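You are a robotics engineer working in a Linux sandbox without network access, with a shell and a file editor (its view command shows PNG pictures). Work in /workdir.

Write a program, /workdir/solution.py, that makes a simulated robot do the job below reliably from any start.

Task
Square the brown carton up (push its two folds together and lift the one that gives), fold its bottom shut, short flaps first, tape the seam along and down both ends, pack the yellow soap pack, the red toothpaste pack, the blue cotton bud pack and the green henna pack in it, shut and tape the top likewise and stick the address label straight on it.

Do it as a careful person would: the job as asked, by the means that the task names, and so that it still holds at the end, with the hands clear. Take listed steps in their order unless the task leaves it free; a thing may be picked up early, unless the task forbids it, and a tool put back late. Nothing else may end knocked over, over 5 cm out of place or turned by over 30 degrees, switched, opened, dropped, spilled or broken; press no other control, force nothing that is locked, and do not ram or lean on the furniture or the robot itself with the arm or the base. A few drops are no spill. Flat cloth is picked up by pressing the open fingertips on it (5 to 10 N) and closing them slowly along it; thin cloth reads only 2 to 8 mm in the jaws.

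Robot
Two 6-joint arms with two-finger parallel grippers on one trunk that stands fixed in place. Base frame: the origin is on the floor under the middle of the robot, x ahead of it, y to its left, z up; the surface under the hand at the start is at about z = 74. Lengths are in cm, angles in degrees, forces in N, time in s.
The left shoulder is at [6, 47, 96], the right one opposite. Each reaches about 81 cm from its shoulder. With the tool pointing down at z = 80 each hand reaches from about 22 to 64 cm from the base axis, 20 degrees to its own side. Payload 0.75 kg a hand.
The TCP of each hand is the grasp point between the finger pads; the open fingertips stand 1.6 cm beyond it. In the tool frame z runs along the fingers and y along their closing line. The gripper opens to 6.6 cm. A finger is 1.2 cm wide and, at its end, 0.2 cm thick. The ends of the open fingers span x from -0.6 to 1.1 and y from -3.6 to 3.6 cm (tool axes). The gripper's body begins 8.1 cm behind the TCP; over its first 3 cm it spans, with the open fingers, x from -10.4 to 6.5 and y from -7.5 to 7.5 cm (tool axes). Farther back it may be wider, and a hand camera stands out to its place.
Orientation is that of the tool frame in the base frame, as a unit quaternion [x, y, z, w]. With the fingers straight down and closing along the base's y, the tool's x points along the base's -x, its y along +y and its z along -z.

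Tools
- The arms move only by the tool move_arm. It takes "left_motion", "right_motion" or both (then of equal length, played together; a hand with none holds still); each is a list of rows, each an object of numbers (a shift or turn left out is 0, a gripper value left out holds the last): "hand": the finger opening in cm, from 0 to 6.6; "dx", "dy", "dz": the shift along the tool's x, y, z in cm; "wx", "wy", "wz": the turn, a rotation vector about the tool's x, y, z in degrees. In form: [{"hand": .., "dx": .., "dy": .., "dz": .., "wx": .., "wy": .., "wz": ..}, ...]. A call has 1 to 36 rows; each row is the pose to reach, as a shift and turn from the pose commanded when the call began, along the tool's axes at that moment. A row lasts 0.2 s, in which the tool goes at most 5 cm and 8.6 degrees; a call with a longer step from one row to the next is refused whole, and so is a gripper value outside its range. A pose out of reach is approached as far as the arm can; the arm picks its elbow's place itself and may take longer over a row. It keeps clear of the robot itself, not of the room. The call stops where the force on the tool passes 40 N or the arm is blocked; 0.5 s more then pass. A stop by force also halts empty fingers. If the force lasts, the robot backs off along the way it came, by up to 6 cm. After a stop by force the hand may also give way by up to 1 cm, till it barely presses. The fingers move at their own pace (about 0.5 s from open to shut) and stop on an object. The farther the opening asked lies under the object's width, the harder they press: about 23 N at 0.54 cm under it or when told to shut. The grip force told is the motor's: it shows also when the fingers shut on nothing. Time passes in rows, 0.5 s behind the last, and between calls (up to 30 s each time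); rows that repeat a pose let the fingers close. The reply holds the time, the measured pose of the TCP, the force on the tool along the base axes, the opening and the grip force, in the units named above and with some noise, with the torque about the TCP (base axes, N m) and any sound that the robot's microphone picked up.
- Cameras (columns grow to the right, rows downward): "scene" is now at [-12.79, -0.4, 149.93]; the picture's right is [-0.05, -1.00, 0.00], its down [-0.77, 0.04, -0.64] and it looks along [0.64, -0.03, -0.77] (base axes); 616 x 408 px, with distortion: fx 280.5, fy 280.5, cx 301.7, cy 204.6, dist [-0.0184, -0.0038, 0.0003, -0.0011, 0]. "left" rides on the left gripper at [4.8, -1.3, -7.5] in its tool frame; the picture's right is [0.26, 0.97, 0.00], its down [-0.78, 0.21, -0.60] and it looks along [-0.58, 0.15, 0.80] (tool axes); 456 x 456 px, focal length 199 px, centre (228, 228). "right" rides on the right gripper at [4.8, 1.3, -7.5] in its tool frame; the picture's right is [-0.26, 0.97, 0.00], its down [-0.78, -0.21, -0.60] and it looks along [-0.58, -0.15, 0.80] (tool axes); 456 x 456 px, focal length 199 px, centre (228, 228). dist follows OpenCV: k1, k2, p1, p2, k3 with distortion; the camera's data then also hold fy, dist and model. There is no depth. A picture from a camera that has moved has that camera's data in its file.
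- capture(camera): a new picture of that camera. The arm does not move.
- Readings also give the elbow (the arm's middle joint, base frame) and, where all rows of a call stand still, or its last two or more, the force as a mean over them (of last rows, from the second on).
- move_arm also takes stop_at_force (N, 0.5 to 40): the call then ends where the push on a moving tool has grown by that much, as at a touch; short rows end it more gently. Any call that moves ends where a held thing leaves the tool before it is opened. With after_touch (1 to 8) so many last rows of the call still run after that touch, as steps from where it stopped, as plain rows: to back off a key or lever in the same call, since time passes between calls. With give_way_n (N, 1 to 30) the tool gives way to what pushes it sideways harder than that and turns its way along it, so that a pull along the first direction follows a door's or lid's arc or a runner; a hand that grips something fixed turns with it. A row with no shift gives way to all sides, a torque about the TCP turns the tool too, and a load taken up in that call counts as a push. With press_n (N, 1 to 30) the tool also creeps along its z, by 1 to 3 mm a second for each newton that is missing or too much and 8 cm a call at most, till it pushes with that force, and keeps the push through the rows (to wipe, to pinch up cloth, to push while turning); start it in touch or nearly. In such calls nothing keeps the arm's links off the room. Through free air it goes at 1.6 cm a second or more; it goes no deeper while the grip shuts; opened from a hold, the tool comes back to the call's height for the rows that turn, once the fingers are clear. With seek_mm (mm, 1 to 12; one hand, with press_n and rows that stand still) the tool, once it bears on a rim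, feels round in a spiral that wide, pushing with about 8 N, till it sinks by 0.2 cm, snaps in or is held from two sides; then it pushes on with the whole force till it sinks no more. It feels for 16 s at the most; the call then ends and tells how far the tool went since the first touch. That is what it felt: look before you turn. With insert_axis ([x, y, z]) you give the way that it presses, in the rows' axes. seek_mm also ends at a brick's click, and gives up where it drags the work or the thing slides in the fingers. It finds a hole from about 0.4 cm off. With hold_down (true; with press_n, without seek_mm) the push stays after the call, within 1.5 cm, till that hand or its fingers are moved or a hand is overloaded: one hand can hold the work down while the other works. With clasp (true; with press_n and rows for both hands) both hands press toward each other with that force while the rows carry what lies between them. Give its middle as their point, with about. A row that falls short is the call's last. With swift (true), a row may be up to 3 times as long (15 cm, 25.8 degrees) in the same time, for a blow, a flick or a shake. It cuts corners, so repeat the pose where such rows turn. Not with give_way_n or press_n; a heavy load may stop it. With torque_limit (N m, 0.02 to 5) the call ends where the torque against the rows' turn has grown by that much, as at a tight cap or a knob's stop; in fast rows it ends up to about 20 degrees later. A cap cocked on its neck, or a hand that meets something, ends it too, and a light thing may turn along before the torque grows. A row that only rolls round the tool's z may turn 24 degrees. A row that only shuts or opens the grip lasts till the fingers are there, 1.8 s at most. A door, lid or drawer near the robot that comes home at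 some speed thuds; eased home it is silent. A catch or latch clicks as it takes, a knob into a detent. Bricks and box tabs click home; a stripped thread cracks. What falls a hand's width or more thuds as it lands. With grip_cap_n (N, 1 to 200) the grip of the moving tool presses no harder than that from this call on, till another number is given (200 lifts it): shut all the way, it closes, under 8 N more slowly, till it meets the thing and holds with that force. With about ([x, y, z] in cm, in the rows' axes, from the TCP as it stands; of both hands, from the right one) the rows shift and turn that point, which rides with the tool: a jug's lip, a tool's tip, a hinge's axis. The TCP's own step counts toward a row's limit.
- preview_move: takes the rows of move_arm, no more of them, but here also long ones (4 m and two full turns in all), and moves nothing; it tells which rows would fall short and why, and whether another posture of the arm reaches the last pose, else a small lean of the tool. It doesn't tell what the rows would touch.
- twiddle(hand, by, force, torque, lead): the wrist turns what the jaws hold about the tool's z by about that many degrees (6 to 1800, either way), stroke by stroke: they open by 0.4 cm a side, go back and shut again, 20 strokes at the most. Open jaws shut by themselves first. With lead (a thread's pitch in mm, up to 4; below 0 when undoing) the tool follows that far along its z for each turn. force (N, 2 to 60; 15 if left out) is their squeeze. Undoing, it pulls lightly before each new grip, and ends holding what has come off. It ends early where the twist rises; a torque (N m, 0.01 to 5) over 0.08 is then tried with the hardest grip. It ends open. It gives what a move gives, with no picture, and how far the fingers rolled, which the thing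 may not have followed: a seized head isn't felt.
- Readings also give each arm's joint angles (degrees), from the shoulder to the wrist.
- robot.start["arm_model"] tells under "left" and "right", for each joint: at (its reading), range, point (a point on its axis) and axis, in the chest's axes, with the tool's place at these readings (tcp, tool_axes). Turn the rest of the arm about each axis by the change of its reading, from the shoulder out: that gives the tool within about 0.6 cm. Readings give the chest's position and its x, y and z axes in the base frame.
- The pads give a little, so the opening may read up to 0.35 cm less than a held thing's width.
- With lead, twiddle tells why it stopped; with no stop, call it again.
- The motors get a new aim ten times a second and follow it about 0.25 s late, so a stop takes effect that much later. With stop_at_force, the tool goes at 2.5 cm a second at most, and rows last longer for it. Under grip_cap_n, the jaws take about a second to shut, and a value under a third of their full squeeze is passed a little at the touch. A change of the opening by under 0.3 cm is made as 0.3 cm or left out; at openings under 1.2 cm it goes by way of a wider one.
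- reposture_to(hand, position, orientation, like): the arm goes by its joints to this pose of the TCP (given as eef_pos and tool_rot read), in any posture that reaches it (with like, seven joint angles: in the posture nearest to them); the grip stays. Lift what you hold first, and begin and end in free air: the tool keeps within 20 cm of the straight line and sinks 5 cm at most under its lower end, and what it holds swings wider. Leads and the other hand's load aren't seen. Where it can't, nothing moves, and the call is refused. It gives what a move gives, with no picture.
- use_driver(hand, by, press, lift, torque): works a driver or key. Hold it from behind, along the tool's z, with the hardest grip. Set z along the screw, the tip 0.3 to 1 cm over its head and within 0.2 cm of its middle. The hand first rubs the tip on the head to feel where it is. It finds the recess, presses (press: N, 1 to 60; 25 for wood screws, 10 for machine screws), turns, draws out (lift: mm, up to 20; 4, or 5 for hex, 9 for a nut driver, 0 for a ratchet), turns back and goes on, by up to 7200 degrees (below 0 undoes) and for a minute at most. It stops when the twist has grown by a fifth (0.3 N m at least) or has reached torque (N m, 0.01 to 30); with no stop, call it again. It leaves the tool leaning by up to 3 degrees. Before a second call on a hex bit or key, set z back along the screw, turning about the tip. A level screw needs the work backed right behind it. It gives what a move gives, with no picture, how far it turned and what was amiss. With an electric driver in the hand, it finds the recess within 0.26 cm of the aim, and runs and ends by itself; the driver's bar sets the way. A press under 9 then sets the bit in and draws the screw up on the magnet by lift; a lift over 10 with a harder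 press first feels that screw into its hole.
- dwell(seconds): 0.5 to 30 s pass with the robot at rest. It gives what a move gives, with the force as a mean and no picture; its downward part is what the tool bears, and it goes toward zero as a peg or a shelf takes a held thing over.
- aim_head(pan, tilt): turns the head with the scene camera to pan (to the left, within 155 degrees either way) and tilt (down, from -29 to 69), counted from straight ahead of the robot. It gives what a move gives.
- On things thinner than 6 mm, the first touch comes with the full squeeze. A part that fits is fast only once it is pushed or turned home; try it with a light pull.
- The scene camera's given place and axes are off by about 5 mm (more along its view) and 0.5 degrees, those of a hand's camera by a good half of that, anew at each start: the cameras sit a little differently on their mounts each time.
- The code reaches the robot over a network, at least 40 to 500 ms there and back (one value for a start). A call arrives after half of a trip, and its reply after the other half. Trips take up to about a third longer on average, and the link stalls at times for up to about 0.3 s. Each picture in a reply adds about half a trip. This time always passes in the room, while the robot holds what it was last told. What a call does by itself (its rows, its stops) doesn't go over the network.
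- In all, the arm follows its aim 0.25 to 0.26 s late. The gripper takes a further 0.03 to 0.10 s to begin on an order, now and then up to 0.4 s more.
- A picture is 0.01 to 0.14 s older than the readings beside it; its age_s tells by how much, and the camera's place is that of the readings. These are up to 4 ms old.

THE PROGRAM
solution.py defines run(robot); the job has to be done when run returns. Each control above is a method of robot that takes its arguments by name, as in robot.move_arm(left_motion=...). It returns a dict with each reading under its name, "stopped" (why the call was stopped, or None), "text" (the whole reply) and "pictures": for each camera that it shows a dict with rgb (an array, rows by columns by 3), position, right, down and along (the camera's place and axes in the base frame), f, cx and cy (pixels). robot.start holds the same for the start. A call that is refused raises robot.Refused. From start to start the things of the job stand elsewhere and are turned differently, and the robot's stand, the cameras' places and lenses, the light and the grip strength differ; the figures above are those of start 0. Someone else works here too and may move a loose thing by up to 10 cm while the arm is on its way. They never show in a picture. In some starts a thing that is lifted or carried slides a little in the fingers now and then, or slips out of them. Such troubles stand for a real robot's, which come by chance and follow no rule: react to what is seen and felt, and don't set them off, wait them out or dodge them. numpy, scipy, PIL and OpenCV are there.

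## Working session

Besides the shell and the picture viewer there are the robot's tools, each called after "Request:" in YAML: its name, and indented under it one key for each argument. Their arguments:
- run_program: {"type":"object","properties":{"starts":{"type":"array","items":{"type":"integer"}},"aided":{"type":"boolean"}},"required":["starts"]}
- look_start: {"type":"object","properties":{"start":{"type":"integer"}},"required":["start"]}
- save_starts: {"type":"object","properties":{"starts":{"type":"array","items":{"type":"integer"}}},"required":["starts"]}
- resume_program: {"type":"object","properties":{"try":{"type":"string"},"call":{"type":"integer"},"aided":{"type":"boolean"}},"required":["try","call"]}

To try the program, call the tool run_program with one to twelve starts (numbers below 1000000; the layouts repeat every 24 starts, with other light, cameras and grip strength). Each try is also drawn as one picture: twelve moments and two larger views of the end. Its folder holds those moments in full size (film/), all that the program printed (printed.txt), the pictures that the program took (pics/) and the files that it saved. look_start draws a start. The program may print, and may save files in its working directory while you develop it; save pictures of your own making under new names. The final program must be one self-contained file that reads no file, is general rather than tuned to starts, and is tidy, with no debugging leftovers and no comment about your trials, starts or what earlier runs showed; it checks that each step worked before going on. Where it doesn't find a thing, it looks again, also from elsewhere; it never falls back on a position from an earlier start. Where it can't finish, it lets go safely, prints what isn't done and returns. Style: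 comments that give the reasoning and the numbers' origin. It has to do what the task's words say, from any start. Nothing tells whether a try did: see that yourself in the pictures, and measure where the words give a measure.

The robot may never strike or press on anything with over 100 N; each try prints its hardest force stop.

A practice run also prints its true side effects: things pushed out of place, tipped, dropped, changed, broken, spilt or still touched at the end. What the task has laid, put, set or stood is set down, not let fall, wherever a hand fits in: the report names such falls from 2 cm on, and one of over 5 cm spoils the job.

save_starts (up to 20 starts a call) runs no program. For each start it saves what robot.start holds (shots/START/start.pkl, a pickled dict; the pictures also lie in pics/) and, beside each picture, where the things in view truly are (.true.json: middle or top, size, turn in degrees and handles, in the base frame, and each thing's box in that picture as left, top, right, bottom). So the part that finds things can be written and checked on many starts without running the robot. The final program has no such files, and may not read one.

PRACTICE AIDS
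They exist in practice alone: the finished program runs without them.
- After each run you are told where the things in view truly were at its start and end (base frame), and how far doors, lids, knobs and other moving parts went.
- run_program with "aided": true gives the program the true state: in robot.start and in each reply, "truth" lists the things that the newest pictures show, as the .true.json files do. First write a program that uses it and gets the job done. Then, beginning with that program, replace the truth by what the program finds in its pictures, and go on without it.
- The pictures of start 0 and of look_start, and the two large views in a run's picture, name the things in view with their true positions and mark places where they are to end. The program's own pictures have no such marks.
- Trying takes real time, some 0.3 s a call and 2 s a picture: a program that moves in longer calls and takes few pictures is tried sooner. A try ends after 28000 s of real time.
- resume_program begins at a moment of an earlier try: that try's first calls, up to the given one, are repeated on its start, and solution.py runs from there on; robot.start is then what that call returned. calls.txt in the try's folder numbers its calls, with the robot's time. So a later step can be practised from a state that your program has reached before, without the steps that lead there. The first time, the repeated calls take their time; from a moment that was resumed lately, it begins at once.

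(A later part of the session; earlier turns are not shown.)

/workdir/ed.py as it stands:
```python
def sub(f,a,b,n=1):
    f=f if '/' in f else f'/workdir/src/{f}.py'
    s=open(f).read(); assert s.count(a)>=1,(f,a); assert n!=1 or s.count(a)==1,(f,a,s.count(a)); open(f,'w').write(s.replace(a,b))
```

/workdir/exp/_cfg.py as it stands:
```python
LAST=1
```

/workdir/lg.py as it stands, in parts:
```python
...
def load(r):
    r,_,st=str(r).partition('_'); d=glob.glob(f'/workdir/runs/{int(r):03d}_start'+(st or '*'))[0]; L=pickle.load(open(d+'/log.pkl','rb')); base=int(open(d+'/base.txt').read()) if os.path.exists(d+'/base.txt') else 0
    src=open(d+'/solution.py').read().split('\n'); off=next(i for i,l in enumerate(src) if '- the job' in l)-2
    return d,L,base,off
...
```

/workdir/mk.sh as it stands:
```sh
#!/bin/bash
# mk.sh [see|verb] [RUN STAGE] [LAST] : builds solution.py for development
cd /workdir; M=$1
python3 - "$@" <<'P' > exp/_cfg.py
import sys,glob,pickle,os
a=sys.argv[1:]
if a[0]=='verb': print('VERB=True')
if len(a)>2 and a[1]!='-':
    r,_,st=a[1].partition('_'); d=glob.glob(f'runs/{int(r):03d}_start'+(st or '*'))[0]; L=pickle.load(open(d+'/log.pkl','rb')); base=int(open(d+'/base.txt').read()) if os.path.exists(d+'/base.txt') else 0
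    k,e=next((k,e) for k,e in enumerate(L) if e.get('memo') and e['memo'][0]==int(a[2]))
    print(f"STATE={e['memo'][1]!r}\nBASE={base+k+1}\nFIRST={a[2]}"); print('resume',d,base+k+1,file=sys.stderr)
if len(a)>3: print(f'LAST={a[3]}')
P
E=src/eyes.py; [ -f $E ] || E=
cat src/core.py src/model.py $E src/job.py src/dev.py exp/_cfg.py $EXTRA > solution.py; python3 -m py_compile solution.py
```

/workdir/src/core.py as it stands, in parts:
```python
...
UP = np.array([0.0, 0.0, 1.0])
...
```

Request:
run_program:
  starts: [0,2,6,9,15]
  aided: true

```text
start 0: the program ran to its end; ended at 221 s after 93 calls; force stops 0; side effects: none; picture: runs/070_start0/film.png
truly, at the start (base frame, cm): brown carton middle [39.5, 2.9, 74.2], turned -87.0 degrees; yellow soap pack middle [30.3, 21.8, 76.4], turned 0.0 degrees; brown carton inside top [35.3, 2.7, 81.8], turned -87.0 degrees; red toothpaste pack middle [32.6, 30.8, 76.4], turned 0.0 degrees; blue cotton bud pack middle [47.8, 30.8, 76.6], turned 0.0 degrees; green henna pack middle [45.3, 21.8, 76.5], turned 0.0 degrees; address label middle [41.5, -48.3, 82.3], turned -94.0 degrees; beige parts board middle [38.8, 25.8, 74.4], turned -90.0 degrees; brown carton back bottom flap middle [31.6, -12.5, 75.1], turned to 0.0 degrees (shut 90.0, open 0.0); brown carton left wall middle [39.4, 6.4, 74.8], turned to 2.0 degrees (shut 90.0, open 0.0); brown carton front bottom flap middle [30.9, 2.5, 74.2], turned to 0.0 degrees (shut 90.0, open 0.0); brown carton left bottom flap middle [31.1, 6.0, 74.8], turned to 0.0 degrees (shut 90.0, open 0.0); brown carton left top flap middle [47.6, 6.8, 74.8], turned to 0.0 degrees (shut 90.0, open 0.0); brown carton back wall middle [40.2, -12.0, 75.1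], turned to 178.0 degrees (shut 90.0, open 0.0); brown carton front top flap middle [48.2, 3.3, 74.2], turned to 0.0 degrees (shut 90.0, open 0.0); brown carton back top flap middle [48.9, -11.6, 75.1], turned to 0.0 degrees (shut 90.0, open 0.0)
truly, at the end (base frame, cm): brown carton middle [33.7, -8.2, 74.2], turned -95.0 degrees; yellow soap pack middle [30.3, 23.0, 76.4], turned 14.0 degrees; brown carton inside top [29.5, -7.9, 81.8], turned -95.0 degrees; red toothpaste pack middle [32.6, 30.8, 76.4], turned 0.0 degrees; blue cotton bud pack middle [47.8, 30.8, 76.6], turned 0.0 degrees; green henna pack middle [45.3, 21.8, 76.5], turned 0.0 degrees; address label middle [41.5, -48.3, 82.3], turned -94.0 degrees; label feeder middle [44.1, -48.5, 78.5], turned -94.0 degrees; red tape gun middle [38.9, -34.2, 77.7], turned -4.0 degrees; black parts board middle [38.5, -41.1, 74.4], turned -94.0 degrees; brown carton right top flap middle [40.9, -20.0, 81.9], turned to 0.0 degrees (shut 90.0, open 0.0); yellow t-shirt middle [61.9, 46.2, 77.4], its own corners (two of the hem, then the upper outer ends) [[57.9, 44.0, 74.5], [61.6, 43.8, 74.6], [68.2, 38.3, 74.5], [61.7, 52.3, 77.8]], the middle of its top edge [66.5, 48.5, 74.6], 19% lying open; white wash tub middle [61.8, 45.0, 78.0], turned -90.0 degrees; beige parts board middle [38.8, 25.8, 74.4], turned -90.0 degrees; brown carton right bottom flap middle [24.5, -18.5, 81.9], turned to -0.0 degrees (shut 90.0, open 0.0); brown carton back top flap middle [42.3, -8.8, 89.5], turned to 0.0 degrees (shut 90.0, open 0.0)
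truly, parts that move: brown carton back bottom flap turns from 90 (shut) to 0 (open) degrees: 0 at the start, 0 to 0 on the way, 0 at the end; brown carton left wall turns from 90 (shut) to 0 (open) degrees: 2 at the start, 2 to 135 on the way, 90.9 at the end; brown carton front bottom flap turns from 90 (shut) to 0 (open) degrees: 0 at the start, 0 to 1.1 on the way, 1.1 at the end; brown carton left bottom flap turns from 90 (shut) to 0 (open) degrees: 0 at the start, 0 to 0 on the way, 0 at the end; brown carton left top flap turns from 90 (shut) to 0 (open) degrees: 0 at the start, 0 to 0 on the way, 0 at the end; brown carton back wall turns from 90 (shut) to 0 (open) degrees: 178 at the start, 45 to 178 on the way, 89.1 at the end; brown carton front top flap turns from 90 (shut) to 0 (open) degrees: 0 at the start, 0 to 0.2 on the way, 0.2 at the end; brown carton back top flap turns from 90 (shut) to 0 (open) degrees: 0 at the start, 0 to 0 on the way, 0 at the end
#0@0 cal 0.79 #1@44 DONE

start 2: the program ran to its end; ended at 197 s after 95 calls; force stops 0; side effects: none; picture: runs/070_start2/film.png
truly, at the start (base frame, cm): brown carton middle [42.7, 1.5, 74.2], turned -90.0 degrees; yellow soap pack middle [35.3, 21.8, 76.4], turned 0.0 degrees; brown carton inside top [38.5, 1.5, 81.8], turned -90.0 degrees; red toothpaste pack middle [37.6, 30.8, 76.4], turned 0.0 degrees; blue cotton bud pack middle [52.8, 30.8, 76.6], turned 0.0 degrees; green henna pack middle [50.3, 21.8, 76.5], turned 0.0 degrees; address label middle [47.3, -48.0, 82.3], turned -90.0 degrees; beige parts board middle [43.8, 25.8, 74.4], turned -90.0 degrees; brown carton back bottom flap middle [34.1, -13.5, 75.1], turned to 0.0 degrees (shut 90.0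, open 0.0); brown carton back wall middle [42.7, -13.5, 75.1], turned to 178.0 degrees (shut 90.0, open 0.0); brown carton front bottom flap middle [34.1, 1.5, 74.2], turned to 0.0 degrees (shut 90.0, open 0.0); brown carton left bottom flap middle [34.5, 5.0, 74.8], turned to 0.0 degrees (shut 90.0, open 0.0); brown carton left wall middle [42.7, 5.0, 74.8], turned to 2.0 degrees (shut 90.0, open 0.0); brown carton back top flap middle [51.4, -13.5, 75.1], turned to 0.0 degrees (shut 90.0, open 0.0); brown carton front top flap middle [51.4, 1.5, 74.2], turned to 0.0 degrees (shut 90.0, open 0.0); brown carton left top flap middle [51.0, 5.0, 74.8], turned to 0.0 degrees (shut 90.0, open 0.0)
truly, at the end (base frame, cm): brown carton middle [34.7, -9.0, 74.2], turned -93.0 degrees; yellow soap pack middle [35.3, 22.5, 76.4], turned 1.0 degrees; brown carton inside top [30.5, -8.8, 81.8], turned -93.0 degrees; red toothpaste pack middle [37.6, 30.8, 76.4], turned 0.0 degrees; blue cotton bud pack middle [52.8, 30.8, 76.6], turned 0.0 degrees; green henna pack middle [50.3, 21.8, 76.5], turned 0.0 degrees; address label middle [47.3, -48.0, 82.3], turned -90.0 degrees; label feeder middle [49.9, -48.0, 78.5], turned -90.0 degrees; red tape gun middle [43.7, -34.2, 77.7], turned 0.0 degrees; black parts board middle [43.8, -41.0, 74.4], turned -90.0 degrees; brown carton right top flap middle [42.3, -20.5, 81.9], turned to 0.0 degrees (shut 90.0, open 0.0); beige parts board middle [43.8, 25.8, 74.4], turned -90.0 degrees; brown carton right bottom flap middle [25.8, -19.6, 81.9], turned to -0.0 degrees (shut 90.0, open 0.0); yellow t-shirt middle [66.9, 46.2, 77.4], its own corners (two of the hem, then the upper outer ends) [[62.9, 44.0, 74.5], [66.6, 43.8, 74.6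], [73.2, 38.3, 74.5], [66.7, 52.3, 77.8]], the middle of its top edge [71.5, 48.5, 74.6], 19% lying open; white wash tub middle [66.8, 45.0, 78.0], turned -90.0 degrees; brown carton back top flap middle [43.3, -9.3, 89.5], turned to 0.0 degrees (shut 90.0, open 0.0)
truly, parts that move: brown carton back bottom flap turns from 90 (shut) to 0 (open) degrees: 0 at the start, 0 to 0 on the way, 0 at the end; brown carton back wall turns from 90 (shut) to 0 (open) degrees: 178 at the start, 45 to 178 on the way, 89.2 at the end; brown carton front bottom flap turns from 90 (shut) to 0 (open) degrees: 0 at the start, 0 to 1.2 on the way, 1.2 at the end; brown carton left bottom flap turns from 90 (shut) to 0 (open) degrees: 0 at the start, 0 to 0 on the way, 0 at the end; brown carton left wall turns from 90 (shut) to 0 (open) degrees: 2 at the start, 2 to 135 on the way, 90.8 at the end; brown carton back top flap turns from 90 (shut) to 0 (open) degrees: 0 at the start, 0 to 0 on the way, 0 at the end; brown carton front top flap turns from 90 (shut) to 0 (open) degrees: 0 at the start, 0 to 0.3 on the way, 0.3 at the end; brown carton left top flap turns from 90 (shut) to 0 (open) degrees: 0 at the start, 0 to 0 on the way, 0 at the end
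#0@0 cal 0.87 #1@44 DONE

start 6: the program ran to its end; ended at 183 s after 95 calls; force stops 0; side effects: none; picture: runs/070_start6/film.png
truly, at the start (base frame, cm): brown carton middle [42.7, 2.2, 74.2], turned -83.0 degrees; yellow soap pack middle [35.3, 21.8, 76.4], turned 0.0 degrees; brown carton inside top [38.5, 1.6, 81.8], turned -83.0 degrees; red toothpaste pack middle [37.6, 30.8, 76.4], turned 0.0 degrees; blue cotton bud pack middle [52.8, 30.8, 76.6], turned 0.0 degrees; green henna pack middle [50.3, 21.8, 76.5], turned 0.0 degrees; address label middle [46.1, -46.7, 82.3], turned -90.0 degrees; brown carton back bottom flap middle [36.0, -13.8, 75.1], turned to 0.0 degrees (shut 90.0, open 0.0); brown carton front bottom flap middle [34.1, 1.1, 74.2], turned to 0.0 degrees (shut 90.0, open 0.0); brown carton left bottom flap middle [34.1, 4.6, 74.8], turned to 0.0 degrees (shut 90.0, open 0.0); brown carton back wall middle [44.6, -12.7, 75.1], turned to 178.0 degrees (shut 90.0, open 0.0); beige parts board middle [43.8, 25.8, 74.4], turned -90.0 degrees; brown carton left wall middle [42.2, 5.6, 74.8], turned to 2.0 degrees (shut 90.0, open 0.0); brown carton back top flap middle [53.2, -11.6, 75.1], turned to 0.0 degrees (shut 90.0, open 0.0); brown carton front top flap middle [51.2, 3.3, 74.2], turned to 0.0 degrees (shut 90.0, open 0.0); brown carton left top flap middle [50.4, 6.7, 74.8], turned to 0.0 degrees (shut 90.0, open 0.0)
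truly, at the end (base frame, cm): brown carton middle [34.5, -9.1, 74.2], turned -91.0 degrees; yellow soap pack middle [35.3, 23.2, 76.4], turned 2.0 degrees; brown carton inside top [30.3, -9.0, 81.8], turned -91.0 degrees; red toothpaste pack middle [37.6, 30.8, 76.4], turned 0.0 degrees; blue cotton bud pack middle [52.8, 30.8, 76.6], turned 0.0 degrees; green henna pack middle [50.3, 21.8, 76.5], turned 0.0 degrees; address label middle [46.1, -46.7, 82.3], turned -90.0 degrees; label feeder middle [48.7, -46.7, 78.5], turned -90.0 degrees; red tape gun middle [42.6, -32.8, 77.7], turned 0.0 degrees; black parts board middle [42.6, -39.7, 74.4], turned -90.0 degrees; brown carton right top flap middle [42.5, -20.4, 81.9], turned to 0.0 degrees (shut 90.0, open 0.0); beige parts board middle [43.8, 25.8, 74.4], turned -90.0 degrees; brown carton right bottom flap middle [26.1, -20.1, 81.9], turned to -0.0 degrees (shut 90.0, open 0.0); yellow t-shirt middle [66.9, 46.2, 77.4], its own corners (two of the hem, then the upper outer ends) [[62.9, 44.0, 74.5], [66.6, 43.8, 74.6], [73.2, 38.3, 74.5], [66.7, 52.3, 77.8]], the middle of its top edge [71.5, 48.5, 74.6], 19% lying open; white wash tub middle [66.8, 45.0, 78.0], turned -90.0 degrees; brown carton back top flap middle [43.2, -9.2, 89.5], turned to 0.0 degrees (shut 90.0, open 0.0)
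truly, parts that move: brown carton back bottom flap turns from 90 (shut) to 0 (open) degrees: 0 at the start, 0 to 0 on the way, 0 at the end; brown carton front bottom flap turns from 90 (shut) to 0 (open) degrees: 0 at the start, 0 to 1.2 on the way, 1.1 at the end; brown carton left bottom flap turns from 90 (shut) to 0 (open) degrees: 0 at the start, 0 to 0 on the way, 0 at the end; brown carton back wall turns from 90 (shut) to 0 (open) degrees: 178 at the start, 45 to 178 on the way, 89.7 at the end; brown carton left wall turns from 90 (shut) to 0 (open) degrees: 2 at the start, 2 to 135 on the way, 90.3 at the end; brown carton back top flap turns from 90 (shut) to 0 (open) degrees: 0 at the start, 0 to 0 on the way, 0 at the end; brown carton front top flap turns from 90 (shut) to 0 (open) degrees: 0 at the start, 0 to 0.3 on the way, 0.3 at the end; brown carton left top flap turns from 90 (shut) to 0 (open) degrees: 0 at the start, 0 to 0 on the way, 0 at the end
#0@0 cal 0.85 #1@44 DONE

start 9: the program ran to its end; ended at 176 s after 92 calls; force stops 0; side effects: none; picture: runs/070_start9/film.png
truly, at the start (base frame, cm): brown carton middle [44.8, 6.8, 74.2], turned -91.0 degrees; yellow soap pack middle [40.3, 26.8, 76.4], turned 0.0 degrees; brown carton inside top [40.6, 6.9, 81.8], turned -91.0 degrees; red toothpaste pack middle [42.6, 35.8, 76.4], turned 0.0 degrees; blue cotton bud pack middle [57.8, 35.8, 76.6], turned 0.0 degrees; green henna pack middle [55.3, 26.8, 76.5], turned 0.0 degrees; address label middle [52.7, -47.1, 82.3], turned -99.0 degrees; brown carton back bottom flap middle [35.8, -7.9, 75.1], turned to 0.0 degrees (shut 90.0, open 0.0); brown carton back wall middle [44.4, -8.2, 75.1], turned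 to 178.0 degrees (shut 90.0, open 0.0); brown carton front bottom flap middle [36.1, 7.0, 74.2], turned to 0.0 degrees (shut 90.0, open 0.0); brown carton left bottom flap middle [36.6, 10.5, 74.8], turned to 0.0 degrees (shut 90.0, open 0.0); brown carton back top flap middle [53.0, -8.4, 75.1], turned to 0.0 degrees (shut 90.0, open 0.0); brown carton left wall middle [44.9, 10.3, 74.8], turned to 2.0 degrees (shut 90.0, open 0.0); beige parts board middle [48.8, 30.8, 74.4], turned -90.0 degrees; brown carton front top flap middle [53.4, 6.6, 74.2], turned to 0.0 degrees (shut 90.0, open 0.0); brown carton left top flap middle [53.1, 10.1, 74.8], turned to 0.0 degrees (shut 90.0, open 0.0)
truly, at the end (base frame, cm): brown carton middle [37.2, -4.3, 74.2], turned -94.0 degrees; yellow soap pack middle [40.4, 27.9, 76.4], turned -1.0 degrees; brown carton inside top [33.0, -3.9, 81.8], turned -94.0 degrees; red toothpaste pack middle [42.6, 35.8, 76.4], turned 0.0 degrees; blue cotton bud pack middle [57.8, 35.8, 76.6], turned 0.0 degrees; green henna pack middle [55.3, 26.8, 76.5], turned 0.0 degrees; address label middle [52.7, -47.1, 82.3], turned -99.0 degrees; label feeder middle [55.3, -47.6, 78.5], turned -99.0 degrees; black parts board middle [50.4, -39.7, 74.4], turned -99.0 degrees; red tape gun middle [51.5, -32.9, 77.7], turned -9.0 degrees; beige parts board middle [48.8, 30.8, 74.4], turned -90.0 degrees; brown carton right top flap middle [44.6, -16.0, 81.9], turned to 0.0 degrees (shut 90.0, open 0.0); brown carton right bottom flap middle [28.1, -14.7, 81.9], turned to -0.0 degrees (shut 90.0, open 0.0); yellow t-shirt middle [71.9, 51.2, 77.4], its own corners (two of the hem, then the upper outer ends) [[67.9, 49.0, 74.5], [71.6, 48.8, 74.6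], [78.2, 43.3, 74.5], [71.7, 57.3, 77.8]], the middle of its top edge [76.5, 53.5, 74.6], 19% lying open; white wash tub middle [71.8, 50.0, 78.0], turned -90.0 degrees; brown carton back top flap middle [45.8, -4.8, 89.5], turned to 0.0 degrees (shut 90.0, open 0.0)
truly, parts that move: brown carton back bottom flap turns from 90 (shut) to 0 (open) degrees: 0 at the start, 0 to 0 on the way, 0 at the end; brown carton back wall turns from 90 (shut) to 0 (open) degrees: 178 at the start, 45 to 178 on the way, 89.5 at the end; brown carton front bottom flap turns from 90 (shut) to 0 (open) degrees: 0 at the start, 0 to 0.9 on the way, 0.9 at the end; brown carton left bottom flap turns from 90 (shut) to 0 (open) degrees: 0 at the start, 0 to 0 on the way, 0 at the end; brown carton back top flap turns from 90 (shut) to 0 (open) degrees: 0 at the start, 0 to 0 on the way, 0 at the end; brown carton left wall turns from 90 (shut) to 0 (open) degrees: 2 at the start, 2 to 135 on the way, 90.5 at the end; brown carton front top flap turns from 90 (shut) to 0 (open) degrees: 0 at the start, 0 to 0.2 on the way, 0.2 at the end; brown carton left top flap turns from 90 (shut) to 0 (open) degrees: 0 at the start, 0 to 0 on the way, 0 at the end
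#0@0 cal 0.83 #1@44 DONE

start 15: the program ran to its end; ended at 206 s after 93 calls; force stops 0; side effects: none; picture: runs/070_start15/film.png
truly, at the start (base frame, cm): brown carton middle [41.4, 1.0, 74.2], turned -99.0 degrees; yellow soap pack middle [35.3, 21.8, 76.4], turned 0.0 degrees; brown carton inside top [37.3, 1.6, 81.8], turned -99.0 degrees; red toothpaste pack middle [37.6, 30.8, 76.4], turned 0.0 degrees; blue cotton bud pack middle [52.8, 30.8, 76.6], turned 0.0 degrees; green henna pack middle [50.3, 21.8, 76.5], turned 0.0 degrees; address label middle [47.2, -48.6, 82.3], turned -95.0 degrees; brown carton back bottom flap middle [30.6, -12.5, 75.1], turned to 0.0 degrees (shut 90.0, open 0.0); brown carton back wall middle [39.2, -13.8, 75.1], turned to 178.0 degrees (shut 90.0, open 0.0); brown carton front bottom flap middle [32.9, 2.3, 74.2], turned to 0.0 degrees (shut 90.0, open 0.0); brown carton left bottom flap middle [33.8, 5.7, 74.8], turned to 0.0 degrees (shut 90.0, open 0.0); brown carton left wall middle [41.9, 4.5, 74.8], turned to 2.0 degrees (shut 90.0, open 0.0); brown carton back top flap middle [47.7, -15.1, 75.1], turned to 0.0 degrees (shut 90.0, open 0.0); brown carton front top flap middle [50.0, -0.3, 74.2], turned to 0.0 degrees (shut 90.0, open 0.0); brown carton left top flap middle [50.1, 3.3, 74.8], turned to 0.0 degrees (shut 90.0, open 0.0); beige parts board middle [43.8, 25.8, 74.4], turned -90.0 degrees
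truly, at the end (base frame, cm): brown carton middle [33.7, -9.0, 74.2], turned -96.0 degrees; yellow soap pack middle [35.3, 22.6, 76.4], turned 0.0 degrees; brown carton inside top [29.5, -8.6, 81.8], turned -96.0 degrees; red toothpaste pack middle [37.6, 30.8, 76.4], turned 0.0 degrees; blue cotton bud pack middle [52.8, 30.8, 76.6], turned 0.0 degrees; green henna pack middle [50.3, 21.8, 76.5], turned 0.0 degrees; address label middle [47.2, -48.6, 82.3], turned -95.0 degrees; label feeder middle [49.8, -48.8, 78.5], turned -95.0 degrees; red tape gun middle [44.8, -34.5, 77.7], turned -6.0 degrees; black parts board middle [44.3, -41.3, 74.4], turned -95.0 degrees; brown carton right top flap middle [40.9, -20.8, 81.9], turned to 0.0 degrees (shut 90.0, open 0.0); beige parts board middle [43.8, 25.8, 74.4], turned -90.0 degrees; yellow t-shirt middle [66.9, 46.2, 77.4], its own corners (two of the hem, then the upper outer ends) [[62.9, 44.0, 74.5], [66.6, 43.8, 74.6], [73.2, 38.3, 74.5], [66.7, 52.3, 77.8]], the middle of its top edge [71.5, 48.5, 74.6], 19% lying open; white wash tub middle [66.8, 45.0, 78.0], turned -90.0 degrees; brown carton right bottom flap middle [24.5, -19.2, 81.9], turned to -0.0 degrees (shut 90.0, open 0.0); brown carton back top flap middle [42.3, -9.6, 89.5], turned to 0.0 degrees (shut 90.0, open 0.0)
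truly, parts that move: brown carton back bottom flap turns from 90 (shut) to 0 (open) degrees: 0 at the start, 0 to 0 on the way, 0 at the end; brown carton back wall turns from 90 (shut) to 0 (open) degrees: 178 at the start, 45 to 178 on the way, 89.3 at the end; brown carton front bottom flap turns from 90 (shut) to 0 (open) degrees: 0 at the start, 0 to 1 on the way, 0.9 at the end; brown carton left bottom flap turns from 90 (shut) to 0 (open) degrees: 0 at the start, 0 to 0 on the way, 0 at the end; brown carton left wall turns from 90 (shut) to 0 (open) degrees: 2 at the start, 2 to 135 on the way, 90.7 at the end; brown carton back top flap turns from 90 (shut) to 0 (open) degrees: 0 at the start, 0 to 0 on the way, 0 at the end; brown carton front top flap turns from 90 (shut) to 0 (open) degrees: 0 at the start, 0 to 0.2 on the way, 0.2 at the end; brown carton left top flap turns from 90 (shut) to 0 (open) degrees: 0 at the start, 0 to 0 on the way, 0 at the end
#0@0 cal 0.83 #1@44 DONE
```

```bash
cd /workdir && cat lg.py; for s in 0 2 9; do python3 - <<P
from lg import *
d,L,base,off=load('70_$s'); last=None
for k,e in enumerate(L):
    t=next((t for t in e.get('truth',[]) if t['name']=='yellow soap pack'),None)
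    if t:
        c=np.round(t['centre'],1)
        if last is None or np.abs(c-last).max()>.15: print($s,k+1,c,[f"{n[:9]}:{l-off}" for n,l in e['stack'] if n not in('g','play','go','call')][:2])
        last=c
P
done
```

```text
#!/usr/bin/env python3
"""lg.py RUN from to : list calls"""
import sys,pickle,glob,os,numpy as np
from scipy.spatial.transform import Rotation as Rot
np.set_printoptions(precision=1,suppress=True,linewidth=220)
def load(r):
    r,_,st=str(r).partition('_'); d=glob.glob(f'/workdir/runs/{int(r):03d}_start'+(st or '*'))[0]; L=pickle.load(open(d+'/log.pkl','rb')); base=int(open(d+'/base.txt').read()) if os.path.exists(d+'/base.txt') else 0
    src=open(d+'/solution.py').read().split('\n'); off=next(i for i,l in enumerate(src) if '- the job' in l)-2
    return d,L,base,off
_G={}; exec(open('/workdir/src/core.py').read(),_G)
def tpose(e,s):
    p=np.array(e[s+'_eef_pos']); R=Rot.from_quat(e[s+'_tool_rot']).as_matrix()
    if not e.get('offset'): return p,R
    return _G['arm_chain'](s,_G['posture'](s,p,R,near=np.delete(e[s+'_joint angles'],2),margin=-20)+e['offset'][s])[:2]
def ang(r): return ' '.join(f"{''.join(w[0] for w in t['name'].split()[2:])}{t['now']:.0f}" for t in sorted(r.get('truth',[]),key=lambda t:t['name']) if 'now' in t and (abs(t['now'])>3) and t['name'].split()[2:] not in (['back','wall'],['right','wall']))
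if __name__=='__main__':
    d,L,base,off=load(sys.argv[1]); a,b=int(sys.argv[2]),int(sys.argv[3]); sides=sys.argv[4] if len(sys.argv)>4 else ''
    for k,e in enumerate(L):
        n=base+k+1
        if not a<=n<=b: continue
        nm,l=next(((n_,l) for n_,l in e['stack'] if n_ not in('g','play','go','travel','repost','park','settle','T','picture','shot','call','wait','jaws','view')),('?',0))
        o=f"{n} {nm[:8]}:{l-off} "+(e['args']['camera'] if e['call']=='capture' else '' if e['call']=='move_arm' else e['call'][:6])
        if e.get('stopped'): o+=' STOP '+e['stopped'][15:60]
        if e.get('heard'): o+=' '+str(e['heard'])[:12]
        nxt=L[k+1]['cmd0'] if k+1<len(L) else None
        for s in('left','right'):
            if s+'_eef_pos' in e and (s+'_motion' in e['args'] or s[0] in sides):
                p,R=tpose(e,s); o+=f" {s[0]}{p+R@[.25,0,1.6]}"+(f"e{p-nxt[s][0]}" if nxt else '')+f"o{e[s+'_opening']:.1f}"
        T={t['name']:t for t in e.get('truth',[])}; c=T.get('brown carton')
        if c: o+=f" C{c['centre']}y{c['yaw']:.0f}t{c.get('tilt')}"
        if 'a' in sides: o+=' '+ang(e)
        for key in sys.argv[5:]:
            for nme,t in T.items():
                if key in nme: o+=f" {key}{t['centre']}y{t.get('yaw')}t{t.get('tilt')}"
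        print(o)
0 1 [30.3 21.8 76.4] ['survey:200', 'run:962']
0 84 [30.3 23.  76.4] ['overbend:336', 'step:224']
2 1 [35.3 21.8 76.4] ['survey:200', 'run:962']
2 86 [35.3 22.5 76.4] ['overbend:336', 'step:224']
9 1 [40.3 26.8 76.4] ['survey:200', 'run:962']
9 83 [40.4 27.9 76.4] ['overbend:336', 'step:224']
```

```bash
cd /workdir && python3 - <<'P'
from ed import sub
sub('job','self.off("left", -2 * u + 0.5 * UP, -6 * u + 3 * UP, -12 * u + 16 * UP)','self.off("left", -2 * u + UP, -3 * u + 4.5 * UP, -12 * u + 16 * UP)')
P
./mk.sh see
```

```text
(no output)
```

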